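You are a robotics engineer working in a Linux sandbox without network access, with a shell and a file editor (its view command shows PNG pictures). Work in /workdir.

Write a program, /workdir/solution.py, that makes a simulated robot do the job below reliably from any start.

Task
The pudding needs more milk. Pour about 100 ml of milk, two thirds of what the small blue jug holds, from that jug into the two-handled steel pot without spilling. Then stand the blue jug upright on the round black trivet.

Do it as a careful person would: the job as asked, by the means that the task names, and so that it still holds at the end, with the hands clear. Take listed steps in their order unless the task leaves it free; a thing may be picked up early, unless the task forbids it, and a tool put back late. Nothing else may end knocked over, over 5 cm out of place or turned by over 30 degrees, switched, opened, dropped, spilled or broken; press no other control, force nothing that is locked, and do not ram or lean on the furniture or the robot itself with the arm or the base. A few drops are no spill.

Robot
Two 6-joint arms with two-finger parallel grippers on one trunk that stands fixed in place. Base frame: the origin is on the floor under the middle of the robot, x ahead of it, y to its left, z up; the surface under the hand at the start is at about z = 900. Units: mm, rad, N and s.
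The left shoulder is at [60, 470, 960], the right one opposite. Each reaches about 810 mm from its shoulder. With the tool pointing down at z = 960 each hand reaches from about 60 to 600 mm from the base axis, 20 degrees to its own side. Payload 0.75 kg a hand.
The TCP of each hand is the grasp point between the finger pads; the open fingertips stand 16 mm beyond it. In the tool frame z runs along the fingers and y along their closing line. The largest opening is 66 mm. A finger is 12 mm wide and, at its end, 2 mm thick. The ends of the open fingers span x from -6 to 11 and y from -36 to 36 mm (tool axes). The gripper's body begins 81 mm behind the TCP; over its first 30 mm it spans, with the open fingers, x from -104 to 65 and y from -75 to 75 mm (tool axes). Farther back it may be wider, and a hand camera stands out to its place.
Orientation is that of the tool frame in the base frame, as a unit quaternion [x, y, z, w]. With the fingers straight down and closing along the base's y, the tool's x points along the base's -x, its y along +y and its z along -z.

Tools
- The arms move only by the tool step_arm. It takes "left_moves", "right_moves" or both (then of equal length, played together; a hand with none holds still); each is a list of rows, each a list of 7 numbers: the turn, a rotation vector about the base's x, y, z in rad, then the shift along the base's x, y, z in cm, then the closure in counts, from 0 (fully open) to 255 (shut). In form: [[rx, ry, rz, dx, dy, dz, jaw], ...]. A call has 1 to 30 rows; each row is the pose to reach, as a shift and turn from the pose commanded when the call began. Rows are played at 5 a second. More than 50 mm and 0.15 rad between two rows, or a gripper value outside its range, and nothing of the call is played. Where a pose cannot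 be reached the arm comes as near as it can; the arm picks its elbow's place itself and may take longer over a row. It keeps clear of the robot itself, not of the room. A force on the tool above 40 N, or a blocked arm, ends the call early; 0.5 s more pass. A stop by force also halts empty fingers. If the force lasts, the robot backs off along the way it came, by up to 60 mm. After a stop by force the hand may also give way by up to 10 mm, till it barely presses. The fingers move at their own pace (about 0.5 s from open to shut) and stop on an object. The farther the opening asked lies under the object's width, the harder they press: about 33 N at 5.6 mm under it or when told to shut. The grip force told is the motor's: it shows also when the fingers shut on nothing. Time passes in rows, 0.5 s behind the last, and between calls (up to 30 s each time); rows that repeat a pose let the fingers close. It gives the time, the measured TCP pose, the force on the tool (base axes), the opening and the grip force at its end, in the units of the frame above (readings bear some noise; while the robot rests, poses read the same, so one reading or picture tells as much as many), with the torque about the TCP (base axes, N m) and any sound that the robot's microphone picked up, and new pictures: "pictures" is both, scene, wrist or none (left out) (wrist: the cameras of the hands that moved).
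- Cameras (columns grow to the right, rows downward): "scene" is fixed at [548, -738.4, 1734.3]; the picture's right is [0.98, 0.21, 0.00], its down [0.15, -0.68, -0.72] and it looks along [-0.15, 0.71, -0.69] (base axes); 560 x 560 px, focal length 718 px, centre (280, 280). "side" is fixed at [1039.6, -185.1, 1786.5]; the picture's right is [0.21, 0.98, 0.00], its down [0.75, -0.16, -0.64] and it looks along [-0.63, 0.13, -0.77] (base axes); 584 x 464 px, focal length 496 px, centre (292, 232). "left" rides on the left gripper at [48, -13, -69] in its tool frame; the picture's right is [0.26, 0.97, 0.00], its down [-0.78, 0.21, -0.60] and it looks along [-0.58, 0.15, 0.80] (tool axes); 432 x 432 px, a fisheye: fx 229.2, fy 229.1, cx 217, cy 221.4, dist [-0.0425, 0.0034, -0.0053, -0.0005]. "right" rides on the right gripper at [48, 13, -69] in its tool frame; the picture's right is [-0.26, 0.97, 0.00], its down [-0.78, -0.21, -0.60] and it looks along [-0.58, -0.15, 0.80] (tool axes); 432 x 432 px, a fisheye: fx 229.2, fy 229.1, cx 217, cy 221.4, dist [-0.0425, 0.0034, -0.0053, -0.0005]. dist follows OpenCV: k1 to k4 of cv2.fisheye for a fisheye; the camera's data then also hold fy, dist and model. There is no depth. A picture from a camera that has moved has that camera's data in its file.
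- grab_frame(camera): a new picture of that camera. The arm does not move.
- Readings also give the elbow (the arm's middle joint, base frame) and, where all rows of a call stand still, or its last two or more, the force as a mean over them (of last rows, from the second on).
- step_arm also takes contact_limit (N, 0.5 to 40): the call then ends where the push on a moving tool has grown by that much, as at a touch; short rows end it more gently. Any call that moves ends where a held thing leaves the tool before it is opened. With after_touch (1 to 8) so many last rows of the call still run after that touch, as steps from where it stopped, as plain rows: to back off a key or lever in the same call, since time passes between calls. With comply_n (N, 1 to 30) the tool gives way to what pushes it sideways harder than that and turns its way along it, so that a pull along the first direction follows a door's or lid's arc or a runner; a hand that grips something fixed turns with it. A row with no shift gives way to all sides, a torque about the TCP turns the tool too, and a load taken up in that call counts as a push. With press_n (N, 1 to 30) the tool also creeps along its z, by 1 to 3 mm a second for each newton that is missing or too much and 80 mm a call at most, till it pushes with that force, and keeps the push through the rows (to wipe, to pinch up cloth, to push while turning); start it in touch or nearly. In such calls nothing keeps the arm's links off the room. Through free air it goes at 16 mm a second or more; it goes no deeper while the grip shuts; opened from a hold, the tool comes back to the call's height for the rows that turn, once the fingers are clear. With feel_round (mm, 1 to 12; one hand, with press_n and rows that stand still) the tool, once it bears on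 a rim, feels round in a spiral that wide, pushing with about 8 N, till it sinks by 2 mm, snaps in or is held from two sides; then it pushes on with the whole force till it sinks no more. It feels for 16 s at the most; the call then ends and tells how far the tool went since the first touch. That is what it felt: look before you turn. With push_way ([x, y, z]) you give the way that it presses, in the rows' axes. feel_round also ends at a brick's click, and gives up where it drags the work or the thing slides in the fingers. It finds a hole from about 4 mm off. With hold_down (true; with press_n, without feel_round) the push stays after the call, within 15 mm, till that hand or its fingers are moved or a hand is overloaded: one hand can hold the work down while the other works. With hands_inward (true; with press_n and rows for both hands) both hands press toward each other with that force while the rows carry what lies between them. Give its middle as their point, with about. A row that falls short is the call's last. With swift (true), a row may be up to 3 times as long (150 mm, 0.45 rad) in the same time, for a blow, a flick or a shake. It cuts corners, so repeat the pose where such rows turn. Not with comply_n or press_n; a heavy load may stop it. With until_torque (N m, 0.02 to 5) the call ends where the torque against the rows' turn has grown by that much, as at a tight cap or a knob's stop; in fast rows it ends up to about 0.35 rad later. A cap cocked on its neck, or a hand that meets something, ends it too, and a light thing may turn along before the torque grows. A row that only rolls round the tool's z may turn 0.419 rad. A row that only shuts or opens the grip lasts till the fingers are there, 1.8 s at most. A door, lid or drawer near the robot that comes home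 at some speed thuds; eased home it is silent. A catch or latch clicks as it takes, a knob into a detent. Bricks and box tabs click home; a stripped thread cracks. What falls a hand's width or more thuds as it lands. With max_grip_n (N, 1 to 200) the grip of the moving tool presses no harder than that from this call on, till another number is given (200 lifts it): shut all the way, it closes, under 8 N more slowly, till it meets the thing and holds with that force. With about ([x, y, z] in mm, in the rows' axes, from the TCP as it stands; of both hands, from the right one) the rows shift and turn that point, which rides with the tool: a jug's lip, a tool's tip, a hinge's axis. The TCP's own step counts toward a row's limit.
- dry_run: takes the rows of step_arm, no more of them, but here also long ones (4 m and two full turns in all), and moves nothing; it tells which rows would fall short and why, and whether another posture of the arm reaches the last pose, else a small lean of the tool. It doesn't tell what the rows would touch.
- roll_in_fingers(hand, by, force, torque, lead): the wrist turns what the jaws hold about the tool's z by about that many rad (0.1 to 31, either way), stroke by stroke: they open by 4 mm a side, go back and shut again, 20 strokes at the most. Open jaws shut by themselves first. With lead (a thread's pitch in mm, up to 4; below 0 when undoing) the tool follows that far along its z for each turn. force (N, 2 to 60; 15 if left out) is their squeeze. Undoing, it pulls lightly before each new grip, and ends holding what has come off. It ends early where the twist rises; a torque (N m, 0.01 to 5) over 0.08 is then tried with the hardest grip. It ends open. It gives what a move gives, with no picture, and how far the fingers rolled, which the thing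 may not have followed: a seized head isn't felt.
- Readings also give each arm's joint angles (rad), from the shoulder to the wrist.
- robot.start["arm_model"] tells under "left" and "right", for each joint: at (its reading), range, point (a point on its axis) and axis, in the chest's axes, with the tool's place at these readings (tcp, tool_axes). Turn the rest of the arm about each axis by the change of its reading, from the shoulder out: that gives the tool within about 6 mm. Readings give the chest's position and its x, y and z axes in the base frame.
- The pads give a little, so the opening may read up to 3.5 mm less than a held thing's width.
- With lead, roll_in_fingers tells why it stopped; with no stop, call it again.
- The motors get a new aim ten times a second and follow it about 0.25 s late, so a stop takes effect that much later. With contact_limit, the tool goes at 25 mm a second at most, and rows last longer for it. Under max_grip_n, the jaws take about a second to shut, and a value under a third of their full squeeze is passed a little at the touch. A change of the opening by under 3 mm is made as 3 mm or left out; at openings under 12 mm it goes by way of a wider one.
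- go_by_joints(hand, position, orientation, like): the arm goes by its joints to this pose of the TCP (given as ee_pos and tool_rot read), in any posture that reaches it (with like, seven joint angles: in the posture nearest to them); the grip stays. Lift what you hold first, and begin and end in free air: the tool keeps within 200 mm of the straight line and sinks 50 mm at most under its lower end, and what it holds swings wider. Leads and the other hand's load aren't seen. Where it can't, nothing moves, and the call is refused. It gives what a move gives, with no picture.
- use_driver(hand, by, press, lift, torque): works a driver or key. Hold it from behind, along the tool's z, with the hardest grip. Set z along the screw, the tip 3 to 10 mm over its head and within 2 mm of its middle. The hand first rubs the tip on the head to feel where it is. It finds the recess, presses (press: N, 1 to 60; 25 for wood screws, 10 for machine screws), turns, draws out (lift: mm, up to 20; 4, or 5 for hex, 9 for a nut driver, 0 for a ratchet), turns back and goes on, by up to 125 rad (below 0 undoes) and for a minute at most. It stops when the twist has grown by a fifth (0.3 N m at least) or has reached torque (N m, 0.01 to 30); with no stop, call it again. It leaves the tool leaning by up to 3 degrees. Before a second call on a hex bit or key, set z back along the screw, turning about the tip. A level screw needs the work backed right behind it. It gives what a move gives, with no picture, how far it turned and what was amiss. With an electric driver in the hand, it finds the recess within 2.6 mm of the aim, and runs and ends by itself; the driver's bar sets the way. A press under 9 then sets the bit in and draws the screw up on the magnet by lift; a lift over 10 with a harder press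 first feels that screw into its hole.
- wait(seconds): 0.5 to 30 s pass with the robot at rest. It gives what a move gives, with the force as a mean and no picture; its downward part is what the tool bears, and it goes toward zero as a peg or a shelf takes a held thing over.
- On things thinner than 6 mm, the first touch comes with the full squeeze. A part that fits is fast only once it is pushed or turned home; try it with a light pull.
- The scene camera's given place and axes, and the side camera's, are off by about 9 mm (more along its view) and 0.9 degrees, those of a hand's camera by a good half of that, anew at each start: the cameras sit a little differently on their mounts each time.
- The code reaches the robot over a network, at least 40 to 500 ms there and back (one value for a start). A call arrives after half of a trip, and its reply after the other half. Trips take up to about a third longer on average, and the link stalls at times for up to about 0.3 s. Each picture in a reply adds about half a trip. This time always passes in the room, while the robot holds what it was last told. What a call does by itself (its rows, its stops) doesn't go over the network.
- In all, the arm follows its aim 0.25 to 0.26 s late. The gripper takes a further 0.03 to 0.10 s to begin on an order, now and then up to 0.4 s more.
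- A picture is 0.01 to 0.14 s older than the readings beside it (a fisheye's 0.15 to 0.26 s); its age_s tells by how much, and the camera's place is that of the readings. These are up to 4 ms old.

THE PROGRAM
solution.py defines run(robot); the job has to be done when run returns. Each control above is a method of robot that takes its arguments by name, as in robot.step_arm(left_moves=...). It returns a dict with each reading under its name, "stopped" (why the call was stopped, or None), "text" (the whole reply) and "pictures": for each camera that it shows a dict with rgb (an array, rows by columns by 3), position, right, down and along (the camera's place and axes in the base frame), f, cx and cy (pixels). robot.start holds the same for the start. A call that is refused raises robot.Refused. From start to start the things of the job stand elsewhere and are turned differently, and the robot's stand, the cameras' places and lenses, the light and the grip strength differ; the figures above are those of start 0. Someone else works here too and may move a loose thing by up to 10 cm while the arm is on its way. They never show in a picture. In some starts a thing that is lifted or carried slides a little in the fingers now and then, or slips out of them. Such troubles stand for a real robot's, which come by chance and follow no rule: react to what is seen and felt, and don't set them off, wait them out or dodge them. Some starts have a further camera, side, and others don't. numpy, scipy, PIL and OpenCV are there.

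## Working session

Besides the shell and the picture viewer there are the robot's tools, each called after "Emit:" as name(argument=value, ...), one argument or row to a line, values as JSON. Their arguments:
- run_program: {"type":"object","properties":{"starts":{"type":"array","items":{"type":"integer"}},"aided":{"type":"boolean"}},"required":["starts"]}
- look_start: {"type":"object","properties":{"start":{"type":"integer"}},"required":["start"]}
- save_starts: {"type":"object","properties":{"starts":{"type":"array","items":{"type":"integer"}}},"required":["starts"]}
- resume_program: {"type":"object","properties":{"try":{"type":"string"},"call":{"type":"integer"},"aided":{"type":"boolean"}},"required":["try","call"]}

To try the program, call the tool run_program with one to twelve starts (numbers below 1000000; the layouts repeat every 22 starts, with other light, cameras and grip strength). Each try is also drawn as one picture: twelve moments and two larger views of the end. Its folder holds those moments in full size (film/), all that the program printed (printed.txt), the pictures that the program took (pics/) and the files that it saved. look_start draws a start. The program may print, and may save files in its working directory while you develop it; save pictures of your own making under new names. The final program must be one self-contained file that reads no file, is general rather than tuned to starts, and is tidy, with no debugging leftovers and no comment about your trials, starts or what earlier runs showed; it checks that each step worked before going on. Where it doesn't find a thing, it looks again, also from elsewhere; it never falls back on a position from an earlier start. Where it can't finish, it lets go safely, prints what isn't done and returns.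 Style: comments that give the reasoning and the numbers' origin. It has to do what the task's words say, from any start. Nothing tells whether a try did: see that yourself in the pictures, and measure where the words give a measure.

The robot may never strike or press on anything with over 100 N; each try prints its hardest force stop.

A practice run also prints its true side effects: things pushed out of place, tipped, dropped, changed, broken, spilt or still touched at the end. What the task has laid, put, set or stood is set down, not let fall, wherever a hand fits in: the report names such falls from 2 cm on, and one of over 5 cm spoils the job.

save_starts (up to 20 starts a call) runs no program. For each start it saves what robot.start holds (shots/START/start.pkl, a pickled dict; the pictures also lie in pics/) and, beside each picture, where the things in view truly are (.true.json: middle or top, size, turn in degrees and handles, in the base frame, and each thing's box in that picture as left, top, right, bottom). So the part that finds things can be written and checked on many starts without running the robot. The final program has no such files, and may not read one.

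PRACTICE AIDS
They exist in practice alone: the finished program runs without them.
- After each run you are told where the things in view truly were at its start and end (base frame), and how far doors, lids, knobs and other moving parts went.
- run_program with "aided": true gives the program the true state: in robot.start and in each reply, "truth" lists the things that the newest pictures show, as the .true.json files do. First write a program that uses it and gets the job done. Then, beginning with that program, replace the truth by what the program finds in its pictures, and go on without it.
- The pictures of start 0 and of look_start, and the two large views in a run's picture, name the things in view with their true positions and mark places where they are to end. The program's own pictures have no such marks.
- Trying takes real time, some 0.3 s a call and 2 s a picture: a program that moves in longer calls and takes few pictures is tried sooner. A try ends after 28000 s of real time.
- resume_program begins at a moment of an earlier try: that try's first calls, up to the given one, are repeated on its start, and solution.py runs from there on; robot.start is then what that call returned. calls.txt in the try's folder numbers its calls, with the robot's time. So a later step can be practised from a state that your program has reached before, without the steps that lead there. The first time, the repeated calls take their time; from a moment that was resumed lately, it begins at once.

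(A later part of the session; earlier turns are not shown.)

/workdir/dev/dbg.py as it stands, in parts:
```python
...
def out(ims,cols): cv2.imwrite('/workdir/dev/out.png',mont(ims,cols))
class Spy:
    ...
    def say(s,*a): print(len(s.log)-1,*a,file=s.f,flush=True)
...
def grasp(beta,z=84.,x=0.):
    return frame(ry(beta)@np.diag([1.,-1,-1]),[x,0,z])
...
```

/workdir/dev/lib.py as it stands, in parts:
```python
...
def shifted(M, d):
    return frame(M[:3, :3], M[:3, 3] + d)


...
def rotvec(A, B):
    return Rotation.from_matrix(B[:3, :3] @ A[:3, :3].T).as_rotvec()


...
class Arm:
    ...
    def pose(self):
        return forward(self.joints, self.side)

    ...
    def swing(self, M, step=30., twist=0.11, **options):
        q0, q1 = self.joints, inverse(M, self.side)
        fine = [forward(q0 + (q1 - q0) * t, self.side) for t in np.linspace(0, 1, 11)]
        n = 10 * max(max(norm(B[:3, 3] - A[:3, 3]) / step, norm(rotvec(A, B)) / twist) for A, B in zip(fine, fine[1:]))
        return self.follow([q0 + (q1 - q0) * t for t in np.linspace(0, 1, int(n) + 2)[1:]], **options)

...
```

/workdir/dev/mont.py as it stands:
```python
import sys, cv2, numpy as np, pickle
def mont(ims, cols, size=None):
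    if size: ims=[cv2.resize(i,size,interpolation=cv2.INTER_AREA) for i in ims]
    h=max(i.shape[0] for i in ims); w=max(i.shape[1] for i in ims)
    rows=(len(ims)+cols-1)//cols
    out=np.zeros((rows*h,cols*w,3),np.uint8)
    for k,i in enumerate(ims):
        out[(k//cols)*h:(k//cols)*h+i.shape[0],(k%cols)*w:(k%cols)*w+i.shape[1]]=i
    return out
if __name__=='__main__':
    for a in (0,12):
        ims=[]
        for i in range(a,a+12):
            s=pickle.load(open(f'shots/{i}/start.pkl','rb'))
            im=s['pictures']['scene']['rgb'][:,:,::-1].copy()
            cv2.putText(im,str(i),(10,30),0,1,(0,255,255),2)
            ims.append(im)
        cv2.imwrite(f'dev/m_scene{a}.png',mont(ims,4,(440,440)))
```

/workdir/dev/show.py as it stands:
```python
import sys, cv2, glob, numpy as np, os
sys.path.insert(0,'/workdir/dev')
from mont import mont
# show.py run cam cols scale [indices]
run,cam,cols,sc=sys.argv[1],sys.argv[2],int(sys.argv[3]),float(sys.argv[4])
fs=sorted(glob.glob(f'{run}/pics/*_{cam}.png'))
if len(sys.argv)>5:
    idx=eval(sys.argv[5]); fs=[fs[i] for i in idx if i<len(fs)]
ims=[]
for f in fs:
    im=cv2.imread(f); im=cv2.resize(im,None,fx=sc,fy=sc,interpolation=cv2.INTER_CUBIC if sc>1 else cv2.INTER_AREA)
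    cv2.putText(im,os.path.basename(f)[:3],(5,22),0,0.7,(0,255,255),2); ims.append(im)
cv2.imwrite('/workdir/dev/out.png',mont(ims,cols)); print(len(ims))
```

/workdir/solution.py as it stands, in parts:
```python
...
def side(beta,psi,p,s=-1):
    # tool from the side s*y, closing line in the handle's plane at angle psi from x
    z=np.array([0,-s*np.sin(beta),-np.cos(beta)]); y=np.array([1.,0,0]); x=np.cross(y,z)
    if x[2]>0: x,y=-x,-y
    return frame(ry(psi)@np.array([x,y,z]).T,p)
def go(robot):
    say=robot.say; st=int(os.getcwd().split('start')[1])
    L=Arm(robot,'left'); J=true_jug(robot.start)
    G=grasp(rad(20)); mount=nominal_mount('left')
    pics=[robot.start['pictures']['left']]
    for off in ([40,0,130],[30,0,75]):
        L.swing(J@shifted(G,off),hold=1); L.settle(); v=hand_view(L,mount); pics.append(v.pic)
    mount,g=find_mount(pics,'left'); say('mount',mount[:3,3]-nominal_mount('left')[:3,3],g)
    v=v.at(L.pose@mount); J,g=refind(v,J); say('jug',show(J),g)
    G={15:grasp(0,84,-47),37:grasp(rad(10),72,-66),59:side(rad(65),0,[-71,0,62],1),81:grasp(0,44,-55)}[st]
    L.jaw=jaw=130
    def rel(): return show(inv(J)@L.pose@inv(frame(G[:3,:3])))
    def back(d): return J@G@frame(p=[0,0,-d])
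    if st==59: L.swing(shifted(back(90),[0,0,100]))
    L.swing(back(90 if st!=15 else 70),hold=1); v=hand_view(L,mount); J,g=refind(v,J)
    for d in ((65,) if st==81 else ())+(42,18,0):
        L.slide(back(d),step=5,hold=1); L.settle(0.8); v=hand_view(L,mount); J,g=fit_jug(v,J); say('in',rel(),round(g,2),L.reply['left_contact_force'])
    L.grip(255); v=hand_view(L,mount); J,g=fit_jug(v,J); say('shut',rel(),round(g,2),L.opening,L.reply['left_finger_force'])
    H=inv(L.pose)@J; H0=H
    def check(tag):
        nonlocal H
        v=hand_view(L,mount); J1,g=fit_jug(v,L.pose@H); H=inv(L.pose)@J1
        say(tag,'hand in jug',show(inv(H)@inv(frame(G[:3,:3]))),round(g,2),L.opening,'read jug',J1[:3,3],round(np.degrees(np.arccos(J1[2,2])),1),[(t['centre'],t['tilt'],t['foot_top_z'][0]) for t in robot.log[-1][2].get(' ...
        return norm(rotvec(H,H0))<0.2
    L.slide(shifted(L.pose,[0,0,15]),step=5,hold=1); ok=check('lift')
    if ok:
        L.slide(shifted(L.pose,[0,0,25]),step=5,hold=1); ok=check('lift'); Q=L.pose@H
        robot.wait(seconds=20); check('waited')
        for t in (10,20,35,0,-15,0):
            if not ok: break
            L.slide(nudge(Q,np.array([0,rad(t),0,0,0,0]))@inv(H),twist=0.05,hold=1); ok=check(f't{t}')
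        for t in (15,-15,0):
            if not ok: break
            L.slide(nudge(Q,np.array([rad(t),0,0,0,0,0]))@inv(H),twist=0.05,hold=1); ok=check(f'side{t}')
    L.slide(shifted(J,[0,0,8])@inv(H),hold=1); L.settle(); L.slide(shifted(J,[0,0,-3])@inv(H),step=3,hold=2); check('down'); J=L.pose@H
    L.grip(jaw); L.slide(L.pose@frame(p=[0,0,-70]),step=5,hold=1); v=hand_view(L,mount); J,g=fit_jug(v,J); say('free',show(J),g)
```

```bash
cd /workdir; for d in runs/009_*; do echo $d; cat $d/log.txt | cut -c1-200; done
```

```text
runs/009_start15
9 mount [ 5.58 -2.69 -7.74] 0.926829268292683
9 jug [373.54 246.74 900.18] [-0.93  0.33 74.97] 0.9842105263157894
16 in [-47.5    3.17 126.82] [-0.85  0.74 -0.38] 0.98 [-9.4, 8.4, -4.6]
21 in [-46.6    1.4  102.44] [ 0.64 -0.57  0.3 ] 0.97 [-2.7, -0.5, -8.6]
26 in [-48.2   -0.68  84.08] [-0.37  0.11 -0.23] 0.96 [-9.8, 8.1, -2.2]
28 shut [-48.26   1.23  87.05] [ 0.45  3.49 -2.28] 0.95 10.8 33.0
30 lift hand in jug [-48.65   4.33  89.36] [ 3.41 -3.72 -5.41] 0.79 10.3 read jug [377.08 247.3  901.45] 3.7 [([369.0, 228.0, 958.0], 11, 897.0)]
32 lift hand in jug [-44.46   5.81  98.48] [ 2.88 -3.67 -8.62] 0.28 9.0 read jug [375.05 242.43 916.48] 3.5 [([367.0, 219.0, 979.0], 28, 907.0)]
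34 waited hand in jug [-44.49   7.25  99.94] [  4.42  -3.02 -11.3 ] 0.3 9.0 read jug [377.48 243.52 915.64] 3.5 [([368.0, 218.0, 985.0], 29, 913.0)]
36 t10 hand in jug [-44.39   7.11 101.67] [  5.93  -1.33 -11.91] 0.32 9.0 read jug [378.   232.93 919.91] 11.8 [([366.0, 218.0, 986.0], 39, 911.0)]
40 down hand in jug [-42.88   5.44 104.92] [  7.49   0.23 -11.68] 0.22 9.0 read jug [381.75 252.45 900.62] 4.5 [([363.0, 219.0, 965.0], 29, 890.0)]
43 free [381.26 251.15 902.87] [-1.04 -4.54 81.15] 0.057692307692307696
runs/009_start37
6 mount [ 2.65 -2.94 -0.62] 0.926829268292683
6 jug [373.13 247.25 900.98] [-0.84  0.29 75.05] 0.9685863874345549
13 in [-57.42   2.41 112.25] [-0.44 -0.33 -0.71] 0.96 [13.1, -9.8, 2.6]
18 in [-60.56  -0.43  90.15] [-0.5  -0.5  -0.47] 0.83 [-1.3, 0.6, -8.4]
23 in [-65.07   0.47  71.85] [ 0.78 -0.54  0.06] 0.76 [13.6, -11.3, -0.2]
25 shut [-65.44   0.73  71.78] [ 0.71 -0.64 -0.26] 0.0 12.0 32.3
27 lift hand in jug [-67.39  -0.56  71.51] [ 0.2  -4.96  1.62] 0.38 12.1 read jug [371.69 248.26 905.35] 4.7 [([367.0, 232.0, 954.0], 6, 898.0)]
29 lift hand in jug [-63.54  -0.54  81.62] [ 0.32 -6.64  4.1 ] 0.18 12.1 read jug [372.36 240.42 917.17] 6.3 [([365.0, 225.0, 963.0], 24, 894.0)]
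31 waited hand in jug [-62.25   0.02  84.55] [-0.52 -6.5   3.33] 0.19 12.1 read jug [370.4  239.56 914.55] 6.5 [([365.0, 220.0, 965.0], 29, 893.0)]
33 t10 hand in jug [-61.67   0.89  86.33] [-1.39 -6.52  2.18] 0.18 12.1 read jug [368.05 228.1  918.99] 16.7 [([364.0, 218.0, 967.0], 42, 890.0)]
35 t20 hand in jug [-61.06   1.7   87.33] [-2.4  -7.29  1.21] 0.21 12.0 read jug [363.25 216.59 923.27] 26.6 [([363.0, 216.0, 971.0], 51, 894.0)]
37 t35 hand in jug [-60.95   1.6   87.18] [-2.42 -7.25  1.37] 0.2 11.9 read jug [360.06 205.75 936.02] 40.8 [([362.0, 217.0, 981.0], 65, 907.0)]
39 t0 hand in jug [-59.65   2.04  89.37] [-2.63 -5.93  1.06] 0.19 12.1 read jug [368.3  231.54 921.42] 6.6 [([362.0, 213.0, 966.0], 36, 891.0)]
41 t-15 hand in jug [-57.54   1.43  90.8 ] [-3.91 -5.97  1.57] 0.15 12.2 read jug [373.01 243.13 929.38] 6.4 [([361.0, 210.0, 966.0], 33, 891.0)]
43 t0 hand in jug [-54.82   1.27  92.13] [-4.78 -4.61  2.29] 0.11 12.3 read jug [375.88 242.93 923.31] 4.9 [([367.0, 221.0, 966.0], 43, 891.0)]
45 side15 hand in jug [-54.2   10.46  94.37] [-3.81 -6.37 -3.96] 0.22 9.3 read jug [355.17 241.09 910.78] 18.1 [([369.0, 217.0, 966.0], 38, 889.0)]
47 side-15 hand in jug [-56.7    8.25  92.09] [-4.83 -7.2  -1.81] 0.05 8.7 read jug [390.18 244.02 913.43] 12.5 [([358.0, 225.0, 966.0], 41, 886.0)]
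49 side0 hand in jug [-62.11   2.15  87.22] [-4.79 -6.82  1.97] 0.14 8.2 read jug [371.5  251.87 912.99] 5.4 [([362.0, 220.0, 966.0], 37, 890.0)]
55 down hand in jug [-61.91   0.33  85.3 ] [-4.7  -6.79  1.66] 0.03 7.3 read jug [376.59 265.97 886.03] 2.5 [([369.0, 238.0, 954.0], 6, 897.0)]
58 free [371.27 253.69 899.03] [ 1.18  0.38 79.17] 0.9345794392523364
runs/009_start59
7 mount [-6.34  1.21  5.31] 0.926829268292683
7 jug [373.3  248.19 901.32] [-0.71  0.17 74.88] 0.9476439790575916
15 in [-69.74  37.97  78.71] [-0.12 -0.48 -0.09] 0.86 [0.7, -4.4, 4.3]
20 in [-71.24  18.03  66.45] [ 0.8  -0.42 -0.69] 0.8 [-4.3, 9.7, -1.4]
25 in [-67.36  -1.75  60.5 ] [-0.34 -0.64  2.39] 0.75 [2.0, -0.4, 5.8]
27 shut [-68.54  -1.33  60.62] [-0.2  -2.88  0.88] 0.54 10.9 33.2
29 lift hand in jug [-68.57  -3.63  61.08] [-1.43 -6.67  3.64] 0.62 9.8 read jug [372.5  257.   905.17] 5.3 [([369.0, 235.0, 955.0], 7, 897.0)]
31 lift hand in jug [-69.32  -2.53  61.2 ] [-1.02 -7.01  2.84] 0.59 9.8 read jug [371.99 254.97 927.75] 5.9 [([368.0, 234.0, 979.0], 7, 921.0)]
33 waited hand in jug [-69.12  -0.08  60.84] [-1.76 -6.99  0.78] 0.57 9.8 read jug [371.23 254.91 928.17] 6.2 [([369.0, 231.0, 984.0], 8, 926.0)]
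35 t10 hand in jug [-69.21  -1.77  61.15] [-1.07 -6.91  2.05] 0.54 9.8 read jug [370.13 242.3  933.48] 15.2 [([367.0, 230.0, 986.0], 17, 920.0)]
37 t20 hand in jug [-69.17  -0.02  60.71] [-1.58 -7.09  0.64] 0.51 9.8 read jug [364.32 232.63 932.79] 25.9 [([365.0, 229.0, 986.0], 27, 913.0)]
39 t35 hand in jug [-69.24  -2.18  61.28] [-1.25 -6.73  2.34] 0.58 9.8 read jug [364.53 218.58 945.2 ] 39.5 [([366.0, 227.0, 997.0], 41, 920.0)]
41 t0 hand in jug [-69.34  -0.83  60.85] [-1.62 -7.19  1.33] 0.55 9.8 read jug [371.17 255.07 925.58] 7.3 [([368.0, 234.0, 976.0], 8, 917.0)]
43 t-15 hand in jug [-68.6   -3.51  61.26] [-1.58 -6.62  3.3 ] 0.53 9.8 read jug [377.88 271.9  929.8 ] 10.9 [([370.0, 238.0, 974.0], 8, 916.0)]
45 t0 hand in jug [-69.36  -0.96  60.82] [-1.76 -7.24  1.25] 0.57 9.8 read jug [370.12 254.55 925.34] 7.4 [([368.0, 234.0, 977.0], 9, 917.0)]
47 side15 hand in jug [-69.22  -1.22  61.02] [-1.99 -6.99  1.48] 0.59 9.8 read jug [354.05 262.43 930.17] 18.4 [([362.0, 238.0, 979.0], 18, 915.0)]
49 side-15 hand in jug [-67.67  -7.44  57.44] [ -0.6  -10.28   4.69] 0.11 8.2 read jug [389.29 242.11 932.18] 16.9 [([355.0, 229.0, 979.0], 11, 917.0)]
51 side0 hand in jug [-71.35   1.29  56.57] [  0.37 -12.    -2.79] 0.16 8.2 read jug [371.51 256.85 924.19] 6.9 [([351.0, 237.0, 978.0], 19, 918.0)]
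54 down hand in jug [-75.31  12.58  56.64] [  1.64 -15.02 -10.6 ] 0.17 8.2 read jug [382.35 263.31 899.16] 2.2 [([353.0, 236.0, 953.0], 17, 888.0)]
57 free [355.18 265.64 899.67] [ 1.77  2.17 99.46] 0.3953488372093023
runs/009_start81
6 mount [ 5.3  -1.85 -0.96] 0.9512195121951219
6 jug [372.07 222.08 937.21] [-7.32  3.79 77.61] 0.1896551724137931
13 in [-59.17   2.83 115.76] [-3.49 -2.27 -0.52] 0.93 [6.3, -6.4, -3.5]
17 in [-55.2    1.23  84.67] [-0.16 -0.51 -0.14] 0.95 [-7.3, 6.8, -3.1]
22 in [-53.    -0.04  60.96] [-0.82 -0.31 -0.1 ] 0.76 [-11.3, 9.8, -4.6]
27 in [-55.13   0.13  44.63] [-0.07  0.18 -0.09] 0.0 [0.9, -2.6, -6.3]
29 shut [-55.12   1.06  45.21] [ 0.23  0.15 -0.58] 0.0 13.3 33.1
31 lift hand in jug [-55.12   1.06  45.21] [ 0.23  0.15 -0.58] 0.0 12.9 read jug [373.12 254.91 911.21] 3.0 [([369.0, 238.0, 956.0], 8, 897.0)]
33 lift hand in jug [-55.12   1.06  45.21] [ 0.23  0.15 -0.58] 0.0 12.9 read jug [373.24 255.01 938.76] 3.0 [([370.0, 242.0, 966.0], 37, 890.0)]
35 waited hand in jug [-55.12   1.06  45.21] [ 0.23  0.15 -0.58] 0.0 12.9 read jug [373.24 255.01 938.76] 3.0 [([371.0, 241.0, 966.0], 45, 889.0)]
37 t10 hand in jug [-55.12   1.06  45.21] [ 0.23  0.15 -0.58] 0.0 12.9 read jug [372.27 241.82 941.02] 9.7 [([369.0, 232.0, 964.0], 57, 887.0)]
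39 t20 hand in jug [-55.12   1.06  45.21] [ 0.23  0.15 -0.58] 0.0 12.5 read jug [367.81 231.81 941.2 ] 19.3 [([364.0, 219.0, 957.0], 83, 892.0)]
41 t35 hand in jug [-55.12   1.06  45.21] [ 0.23  0.15 -0.58] 0.0 0.0 read jug [363.98 216.5  953.93] 34.6 [([468.0, 193.0, 930.0], 76, 858.0)]
43 t0 hand in jug [-55.12   1.06  45.21] [ 0.23  0.15 -0.58] 0.0 0.0 read jug [373.65 256.75 937.81] 3.3 [([468.0, 193.0, 930.0], 76, 858.0)]
45 t-15 hand in jug [-55.12   1.06  45.21] [ 0.23  0.15 -0.58] 0.0 0.0 read jug [376.48 271.86 940.57] 15.9 [([468.0, 193.0, 930.0], 76, 858.0)]
47 t0 hand in jug [-55.12   1.06  45.21] [ 0.23  0.15 -0.58] 0.0 0.0 read jug [375.48 253.64 939.57] 2.8 [([468.0, 193.0, 930.0], 76, 858.0)]
49 side15 hand in jug [-55.12   1.06  45.21] [ 0.23  0.15 -0.58] 0.0 0.0 read jug [353.66 260.09 942.08] 18.5 [([468.0, 193.0, 930.0], 76, 858.0)]
51 side-15 hand in jug [-55.12   1.06  45.21] [ 0.23  0.15 -0.58] 0.0 0.0 read jug [393.59 249.02 941.4 ] 12.6 [([468.0, 193.0, 930.0], 76, 858.0)]
53 side0 hand in jug [-55.12   1.06  45.21] [ 0.23  0.15 -0.58] 0.0 0.0 read jug [369.98 255.76 937.72] 3.5 [([468.0, 193.0, 930.0], 76, 858.0)]
59 down hand in jug [-55.12   1.06  45.21] [ 0.23  0.15 -0.58] 0.0 0.0 read jug [372.67 254.06 900.08] 2.4 [([468.0, 193.0, 930.0], 76, 858.0)]
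62 free [376.79 260.29 901.19] [ 2.07  1.46 74.14] 0.024390243902439025
```

```bash
cd /workdir; python3 dev/show.py runs/009_start59 left 5 0.8 "range(3,18)"
```

```text
15
```

View /workdir/dev/out.png

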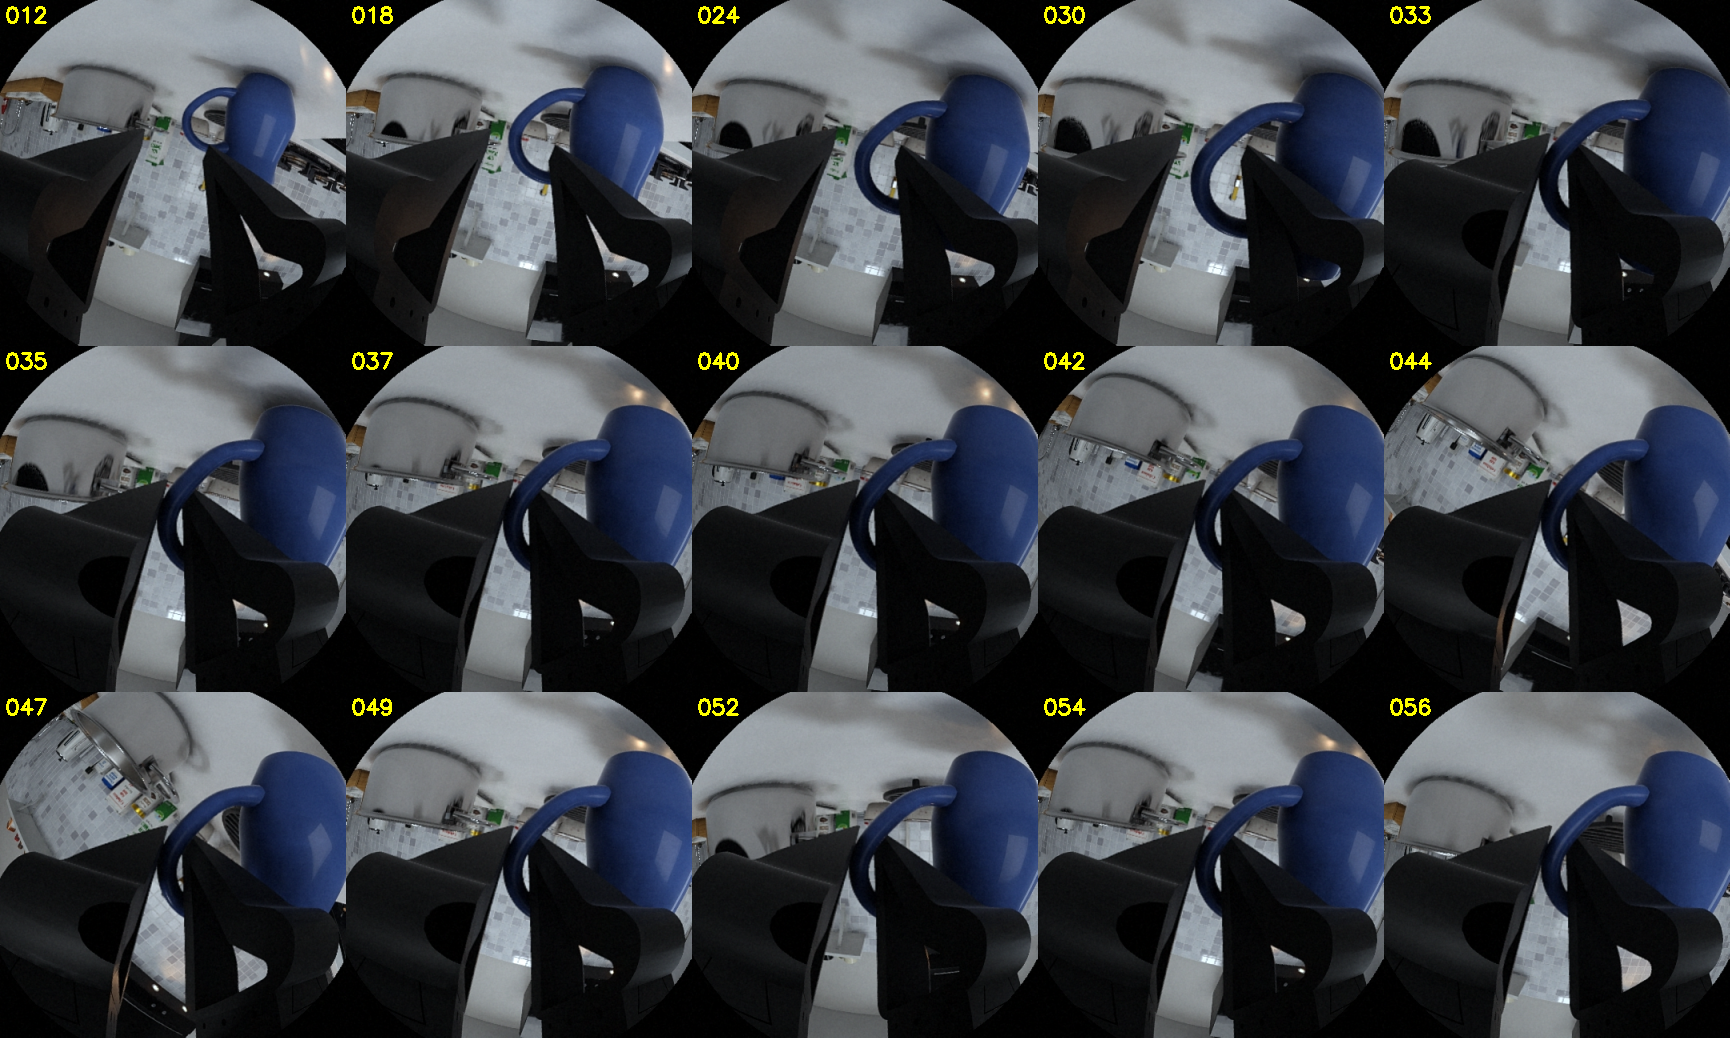

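```bash
cd /workdir; python3 - <<'E'
s=open('solution.py').read()
s=s.replace("G={15:grasp(0,84,-47),37:grasp(rad(10),72,-66),59:side(rad(65),0,[-71,0,62],1),81:grasp(0,44,-55)}[st]",
"G={15:shifted(grasp(rad(15),88),[0,27.5,0]),37:shifted(grasp(rad(15),78),[0,-27.5,0]),59:side(rad(75),rad(55),[-59,0,84],1),81:side(rad(70),0,[-71,-12,60],1)}[st]")
s=s.replace("L.jaw=jaw=130","L.jaw=jaw=150")
s=s.replace("if st==59: L.swing","if st>=59: L.swing")
s=s.replace("L.swing(back(90 if st!=15 else 70),hold=1)","L.swing(back(90),hold=1)")
s=s.replace("((65,) if st==81 else ())+(42,18,0)","(52,25,0)")
s=s.replace("        return norm(rotvec(H,H0))<0.2","        tt=[t['tilt'] for t in robot.log[-1][2].get('truth',[]) if t['name']=='milk jug']; say('      expected',round(np.degrees(np.arccos((L.pose@H0)[2,2])),1),tt); H=H0\n        return not tt or abs(tt[0]-np.degrees(np.arccos((L.pose@H0)[2,2])))<16")
s=s.replace("(10,20,35,0,-15,0)","(15,30,40,0)")
open('solution.py','w').write(s)
E
```

```text
(no output)
```

Emit:
run_program(
  starts=[15,37,59,81],
  aided=true,
)

```text
start 15: the program ran to its end; ended at 96 s after 57 calls; force stops 0; side effects: none; picture: runs/010_start15/film.png
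truly, at the start (base frame, mm): milk jug middle [370.0, 233.0, 950.0], turned -103.0 degrees; steel pot middle [530.0, -20.0, 951.0], turned -90.0 degrees; trivet top [598.0, 275.0, 918.0], turned 97.0 degrees; ramekin middle [597.0, -475.0, 932.0], turned -53.0 degrees; ramekin middle [597.0, -345.0, 932.0], turned -90.0 degrees; ramekin middle [597.0, -605.0, 932.0], turned -16.0 degrees; wooden tray middle [662.0, -475.0, 931.0], turned -90.0 degrees; trivet middle [598.0, 275.0, 909.0], turned 97.0 degrees
truly, at the end (base frame, mm): milk jug middle [374.0, 228.0, 950.0], turned -105.0 degrees; steel pot middle [530.0, -20.0, 951.0], turned -90.0 degrees; trivet top [598.0, 275.0, 918.0], turned 97.0 degrees; trivet middle [598.0, 275.0, 909.0], turned 97.0 degrees; top baking drawer unit drawer middle [479.0, 78.0, 779.0], slid to 0.0 (shut 0.0, open 470.0); ramekin middle [597.0, -475.0, 932.0], turned -53.0 degrees; ramekin middle [597.0, -345.0, 932.0], turned -90.0 degrees; ramekin middle [597.0, -605.0, 932.0], turned -16.0 degrees; oven temperature dial middle [535.0, 531.0, 808.0], turned to 0.0 degrees (shut 0.0, open 260.0); wooden tray middle [662.0, -475.0, 931.0], turned -90.0 degrees
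truly, parts that move: top baking drawer unit drawer slides from 0 (shut) to 470 (open) mm: 0 at the start, 0 to 0 on the way, 0 at the end; oven temperature dial turns from 0 (shut) to 260 (open) degrees: 0 at the start, 0 to 0 on the way, 0 at the end; front right knob turns from 0 (shut) to 160 (open) degrees: 0 at the start, 0 to 0 on the way, 0 at the end; second baking drawer unit drawer slides from 0 (shut) to 470 (open) mm: 0 at the start, 0 to 0 on the way, 0 at the end

start 37: the program ran to its end; ended at 87 s after 54 calls; force stops 0; side effects: none; picture: runs/010_start37/film.png
truly, at the start (base frame, mm): milk jug middle [370.0, 233.0, 950.0], turned -103.0 degrees; steel pot middle [530.0, -20.0, 951.0], turned -90.0 degrees; trivet top [598.0, 275.0, 918.0], turned 97.0 degrees; ramekin middle [597.0, -475.0, 932.0], turned -53.0 degrees; ramekin middle [597.0, -345.0, 932.0], turned -90.0 degrees; ramekin middle [597.0, -605.0, 932.0], turned -16.0 degrees; wooden tray middle [662.0, -475.0, 931.0], turned -90.0 degrees; trivet middle [598.0, 275.0, 909.0], turned 97.0 degrees
truly, at the end (base frame, mm): milk jug middle [360.0, 237.0, 950.0], turned -105.0 degrees; steel pot middle [530.0, -20.0, 951.0], turned -90.0 degrees; trivet top [598.0, 275.0, 918.0], turned 97.0 degrees; trivet middle [598.0, 275.0, 909.0], turned 97.0 degrees; top baking drawer unit drawer middle [479.0, 78.0, 779.0], slid to 0.0 (shut 0.0, open 470.0); ramekin middle [597.0, -475.0, 932.0], turned -53.0 degrees; oven temperature dial middle [535.0, 531.0, 808.0], turned to 0.0 degrees (shut 0.0, open 260.0); ramekin middle [597.0, -345.0, 932.0], turned -90.0 degrees; ramekin middle [597.0, -605.0, 932.0], turned -16.0 degrees; flour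 bowl middle [790.0, 285.0, 924.0], turned -84.0 degrees; cocoa bowl middle [805.0, 170.0, 924.0], turned -85.0 degrees; wooden tray middle [662.0, -475.0, 931.0], turned -90.0 degrees; front right knob middle [643.0, 617.0, 921.0], turned to 0.0 degrees (shut 0.0, open 160.0)
truly, parts that move: top baking drawer unit drawer slides from 0 (shut) to 470 (open) mm: 0 at the start, 0 to 0 on the way, 0 at the end; oven temperature dial turns from 0 (shut) to 260 (open) degrees: 0 at the start, 0 to 0 on the way, 0 at the end; front right knob turns from 0 (shut) to 160 (open) degrees: 0 at the start, 0 to 0 on the way, 0 at the end; second baking drawer unit drawer slides from 0 (shut) to 470 (open) mm: 0 at the start, 0 to 0 on the way, 0 at the end

start 59: the program ran to its end; ended at 107 s after 59 calls; force stops 0; side effects: none; picture: runs/010_start59/film.png
truly, at the start (base frame, mm): milk jug middle [370.0, 233.0, 950.0], turned -103.0 degrees; steel pot middle [530.0, -20.0, 951.0], turned -90.0 degrees; trivet top [598.0, 275.0, 918.0], turned 97.0 degrees; ramekin middle [597.0, -475.0, 932.0], turned -53.0 degrees; ramekin middle [597.0, -345.0, 932.0], turned -90.0 degrees; ramekin middle [597.0, -605.0, 932.0], turned -16.0 degrees; wooden tray middle [662.0, -475.0, 931.0], turned -90.0 degrees; trivet middle [598.0, 275.0, 909.0], turned 97.0 degrees
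truly, at the end (base frame, mm): milk jug middle [373.0, 234.0, 950.0], turned -100.0 degrees; steel pot middle [530.0, -20.0, 951.0], turned -90.0 degrees; trivet top [598.0, 275.0, 918.0], turned 97.0 degrees; trivet middle [598.0, 275.0, 909.0], turned 97.0 degrees; top baking drawer unit drawer middle [479.0, 78.0, 779.0], slid to 0.0 (shut 0.0, open 470.0); ramekin middle [597.0, -475.0, 932.0], turned -53.0 degrees; ramekin middle [597.0, -345.0, 932.0], turned -90.0 degrees; ramekin middle [597.0, -605.0, 932.0], turned -16.0 degrees; second baking drawer unit drawer middle [479.0, 78.0, 635.0], slid to 0.0 (shut 0.0, open 470.0); oven temperature dial middle [535.0, 531.0, 808.0], turned to 0.0 degrees (shut 0.0, open 260.0); wooden tray middle [662.0, -475.0, 931.0], turned -90.0 degrees
truly, parts that move: top baking drawer unit drawer slides from 0 (shut) to 470 (open) mm: 0 at the start, 0 to 0 on the way, 0 at the end; oven temperature dial turns from 0 (shut) to 260 (open) degrees: 0 at the start, 0 to 0 on the way, 0 at the end; front right knob turns from 0 (shut) to 160 (open) degrees: 0 at the start, 0 to 0 on the way, 0 at the end; second baking drawer unit drawer slides from 0 (shut) to 470 (open) mm: 0 at the start, 0 to 0 on the way, 0 at the end

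start 81: the program ran to its end; ended at 85 s after 53 calls; force stops 0; side effects: none; picture: runs/010_start81/film.png
truly, at the start (base frame, mm): milk jug middle [370.0, 233.0, 950.0], turned -103.0 degrees; steel pot middle [530.0, -20.0, 951.0], turned -90.0 degrees; trivet top [598.0, 275.0, 918.0], turned 97.0 degrees; ramekin middle [597.0, -475.0, 932.0], turned -53.0 degrees; ramekin middle [597.0, -345.0, 932.0], turned -90.0 degrees; ramekin middle [597.0, -605.0, 932.0], turned -16.0 degrees; trivet middle [598.0, 275.0, 909.0], turned 97.0 degrees; wooden tray middle [662.0, -475.0, 931.0], turned -90.0 degrees
truly, at the end (base frame, mm): milk jug middle [369.0, 231.0, 950.0], turned -84.0 degrees; steel pot middle [530.0, -20.0, 951.0], turned -90.0 degrees; trivet top [598.0, 275.0, 918.0], turned 97.0 degrees; top baking drawer unit drawer middle [479.0, 78.0, 779.0], slid to 0.0 (shut 0.0, open 470.0); trivet middle [598.0, 275.0, 909.0], turned 97.0 degrees; ramekin middle [597.0, -475.0, 932.0], turned -53.0 degrees; ramekin middle [597.0, -345.0, 932.0], turned -90.0 degrees; ramekin middle [597.0, -605.0, 932.0], turned -16.0 degrees; second baking drawer unit drawer middle [479.0, 78.0, 635.0], slid to 0.0 (shut 0.0, open 470.0); wooden tray middle [662.0, -475.0, 931.0], turned -90.0 degrees
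truly, parts that move: top baking drawer unit drawer slides from 0 (shut) to 470 (open) mm: 0 at the start, 0 to 0 on the way, 0 at the end; second baking drawer unit drawer slides from 0 (shut) to 470 (open) mm: 0 at the start, 0 to 0 on the way, 0 at the end; kitchen scale tare button slides from 0 (shut) to 2 (open) mm: -0 at the start, -0 to -0 on the way, -0 at the end; oven temperature dial turns from 0 (shut) to 260 (open) degrees: 0 at the start, 0 to 0 on the way, 0 at the end
```

```bash
cd /workdir; for d in runs/010_*; do echo $d; cat $d/log.txt | sed -e 's/read jug.*//' | cut -c1-200 | paste -sd' ' | sed -e 's/ \([0-9]* [a-z]\)/\n\1/g'; done
```

```text
runs/010_start15
9 mount [ 5.56 -2.7  -7.68] 0.9512195121951219
9 jug [373.82 246.95 900.09] [-0.92  0.29 75.04] 0.9432989690721649
16 in [ 14.42  28.44 138.12] [-0.19 -0.55 -0.56] 0.91 [2.1, -0.6, 4.3]
21 in [  4.8   28.28 114.52] [ 0.05  0.23 -0.41] 0.93 [2.3, -0.3, -7.1]
26 in [-0.75 28.51 87.5 ] [ 0.27  0.32 -0.24] 0.91 [-10.7, 4.9, -3.2]
28 shut [-0.84 26.97 87.24] [1.93 0.27 1.75] 0.92 5.3 33.2
30 lift hand in jug [-0.86 26.27 87.19] [4.83 0.01 2.18] 0.96 4.8  30     
 expected 1.2 [3]
32 lift hand in jug [-0.18 26.87 87.42] [4.21 0.06 1.22] 0.98 4.8  32     
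 expected 1.0 [3]
34 waited hand in jug [-0.3  26.77 87.41] [ 4.29 -0.05  1.41] 0.98 4.8  34     
 expected 1.0 [4]
36 t15 hand in jug [-0.18 26.94 87.41] [ 4.14 -0.06  1.15] 0.92 4.8  36     
 expected 15.0 [14]
38 t30 hand in jug [-0.61 26.51 87.17] [ 4.53 -0.18  1.64] 0.92 4.8  38     
 expected 29.6 [29]
40 t40 hand in jug [-0.59 26.47 87.08] [ 4.47 -0.13  1.54] 0.89 4.8  40     
 expected 40.0 [39]
42 t0 hand in jug [-0.14 26.9  87.45] [4.17 0.05 1.13] 0.98 4.8  42     
 expected 1.3 [3]
44 side15 hand in jug [-0.48 26.58 87.31] [ 4.48 -0.05  1.51] 0.89 4.8  44     
 expected 13.8 [12]
46 side-15 hand in jug [-0.38 26.7  87.11] [ 4.24 -0.09  1.36] 0.93 4.8  46     
 expected 16.3 [18]
48 side0 hand in jug [-0.5  26.58 87.32] [4.42 0.02 1.81] 0.98 4.8  48     
 expected 0.6 [3]
54 down hand in jug [-0.85 26.27 87.25] [ 4.79 -0.    2.2 ] 0.95 4.8  54     
 expected 2.4 [4]
57 free [377.77 240.9  900.95] [-0.94  0.42 72.65] 0.9207317073170732
runs/010_start37
6 mount [ 2.65 -2.94 -0.62] 0.926829268292683
6 jug [373.13 247.25 900.98] [-0.84  0.29 75.05] 0.9685863874345549
13 in [ 12.05 -25.27 127.83] [-0.11  0.28 -0.35] 0.94 [15.6, -6.5, 2.6]
18 in [  6.37 -28.12 102.56] [-0.11  0.32 -0.79] 0.91 [-10.9, 4.1, -1.9]
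23 in [  0.14 -28.87  76.75] [-0.57 -0.67  0.31] 0.97 [16.8, -6.3, 2.2]
25 shut [-11.55 -25.36  76.35] [ -8.73  -1.56 -18.  ] 0.63 4.8 33.0
27 lift hand in jug [ -6.45 -27.07  75.79] [-8.27  0.01 -9.76] 0.86 4.8  27     
 expected 9.1 [8]
29 lift hand in jug [ -6.58 -27.13  75.8 ] [ -8.27   0.2  -10.28] 0.84 4.8  29     
 expected 9.2 [8]
31 waited hand in jug [ -6.79 -27.09  75.83] [ -8.22   0.17 -10.8 ] 0.83 4.8  31     
 expected 9.2 [8]
33 t15 hand in jug [ -7.89 -26.31  76.13] [ -9.05  -0.76 -11.79] 0.78 4.7  33     
 expected 16.9 [14]
35 t30 hand in jug [ -7.53 -26.4   76.09] [ -9.15  -0.78 -11.05] 0.83 4.7  35     
 expected 30.3 [27]
37 t40 hand in jug [ -7.79 -26.33  76.11] [ -9.22  -0.72 -11.57] 0.83 4.7  37     
 expected 40.0 [37]
39 t0 hand in jug [ -7.21 -26.77  75.88] [ -8.55  -0.23 -11.27] 0.8 4.7  39     
 expected 10.0 [9]
41 side15 hand in jug [-12.01 -24.64  76.33] [ -9.58  -0.9  -19.93] 0.71 4.7  41     
 expected 24.1 [23]
43 side-15 hand in jug [ -6.86 -26.64  76.03] [ -8.98  -0.76 -10.17] 0.85 4.7  43     
 expected 5.5 [7]
45 side0 hand in jug [ -6.77 -26.84  75.87] [ -8.66  -0.51 -10.18] 0.83 4.7  45     
 expected 9.4 [9]
51 down hand in jug [ -7.63 -26.27  75.9 ] [ -9.19  -0.87 -11.31] 0.82 4.7  51     
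 expected 7.8 [7]
54 free [364.66 253.53 900.53] [-0.5   0.35 74.07] 0.9354838709677419
runs/010_start59
10 mount [-6.34  1.21  5.31] 0.9512195121951219
10 jug [374.54 247.98 901.69] [-0.86  0.11 74.96] 0.9625668449197861
20 in [-44.22  49.49  94.37] [ 0.18  0.05 -0.61] 0.86 [1.1, 0.8, -11.6]
25 in [-55.04  25.39  82.8 ] [-0.87 -0.47  0.31] 0.71 [0.0, 0.4, 6.7]
30 in [-57.37  10.26  85.44] [ 0.85  0.34 -6.65] 0.69 [8.5, -9.3, -6.4]
32 shut [-56.48  11.81  83.85] [-0.62 -0.81 -6.11] 0.52 9.8 32.8
34 lift hand in jug [-56.35  11.95  84.05] [-0.47 -1.58 -6.2 ] 0.55 9.8  34     
 expected 2.3 [3]
36 lift hand in jug [-56.48  11.66  84.2 ] [ 0.05 -1.64 -6.41] 0.57 9.8  36     
 expected 2.3 [2]
38 waited hand in jug [-56.75  10.22  83.53] [-0.36 -2.04 -5.03] 0.57 9.8  38     
 expected 2.3 [3]
40 t15 hand in jug [-56.45  12.24  83.94] [-0.84 -1.83 -6.45] 0.69 9.8  40     
 expected 14.1 [17]
42 t30 hand in jug [-56.47  11.03  84.22] [-0.05 -1.53 -6.26] 0.74 9.8  42     
 expected 28.8 [32]
44 t40 hand in jug [-56.43  11.32  84.04] [-0.69 -1.47 -5.87] 0.77 9.8  44     
 expected 39.1 [42]
46 t0 hand in jug [-56.56  10.22  83.82] [ 0.19 -1.95 -5.92] 0.56 9.8  46     
 expected 2.6 [4]
48 side15 hand in jug [-56.58  12.02  84.14] [-1.1  -1.92 -6.05] 0.57 9.8  48     
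 expected 13.4 [13]
50 side-15 hand in jug [-56.22  12.45  83.3 ] [-5.04 -2.8  -7.79] 0.56 9.8  50     
 expected 15.3 [9]
52 side0 hand in jug [-56.55  11.17  83.05] [-5.35 -2.97 -6.43] 0.56 9.8  52     
 expected 1.8 [8]
56 down hand in jug [-56.31  11.8   83.07] [-5.85 -2.33 -6.93] 0.5 9.4  56     
 expected 1.6 [5]
59 free [381.31 265.77 901.04] [ 1.14 -2.57 81.1 ] 0.9137931034482759
runs/010_start81
5 mount [ 5.32 -1.82 -0.96] 0.975609756097561
5 jug [372.46 220.95 937.16] [-7.75  3.79 83.32] 0.17058823529411765
12 in [-73.69  48.28  93.84] [ 2.85  6.51 -2.22] 0.56 [6.6, -10.1, -2.0]
17 in [-71.05   7.88  76.12] [3.94 4.08 1.12] 0.83 [-1.7, -1.9, -9.0]
22 in [-70.18  -2.63  59.44] [ 0.26 -0.14 -6.43] 0.56 [4.3, -12.5, -6.9]
24 shut [-69.16  -3.6   60.6 ] [-1.18 -2.3  -5.02] 0.67 9.8 32.6
26 lift hand in jug [-69.22  -5.16  60.96] [-2.87 -4.49 -2.21] 0.72 9.0  26     
 expected 3.2 [6]
28 lift hand in jug [-69.51  -4.16  60.99] [-3.16 -4.62 -3.  ] 0.62 9.0  28     
 expected 3.3 [7]
30 waited hand in jug [-69.82  -3.49  60.72] [-3.67 -5.19 -3.52] 0.61 9.0  30     
 expected 3.3 [7]
32 t15 hand in jug [-69.56  -4.07  60.76] [-3.29 -5.07 -3.13] 0.63 9.0  32     
 expected 16.0 [21]
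34 t30 hand in jug [-69.5   -4.67  61.2 ] [-3.17 -4.68 -2.6 ] 0.64 9.0  34     
 expected 30.7 [35]
36 t40 hand in jug [-69.64  -4.64  61.03] [-2.92 -4.83 -2.58] 0.66 9.0  36     
 expected 40.8 [45]
38 t0 hand in jug [-69.38  -4.62  60.69] [-3.3  -5.14 -2.75] 0.68 9.0  38     
 expected 4.2 [8]
40 side15 hand in jug [-69.46  -4.73  60.78] [-3.6  -5.28 -2.62] 0.68 9.0  40     
 expected 18.3 [20]
42 side-15 hand in jug [-69.55  -4.97  61.  ] [-7.99 -5.83 -8.63] 0.78 8.6  42     
 expected 12.5 [9]
44 side0 hand in jug [-70.15  -4.09  61.14] [-8.36 -5.66 -9.37] 0.71 8.6  44     
 expected 4.0 [12]
50 down hand in jug [-69.98  -4.18  61.21] [ -8.84  -4.68 -10.28] 0.68 8.2  50     
 expected 1.6 [8]
53 free [370.88 261.64 901.28] [ 2.13 -1.95 95.15] 0.9421487603305785
```

```bash
cd /workdir/dev; python3 - <<'E'
from dbg import *
ims=[]
for run in ('010_start15','010_start37'):
    fs=sorted(glob.glob(f'/workdir/runs/{run}/pics/*_left.png'))
    for i in (4,6,8,12):
        im=cv2.imread(fs[i]); ims.append((255*(im/255)**0.6).astype('uint8'))
out(ims,4)
E
```

```text
(no output)
```

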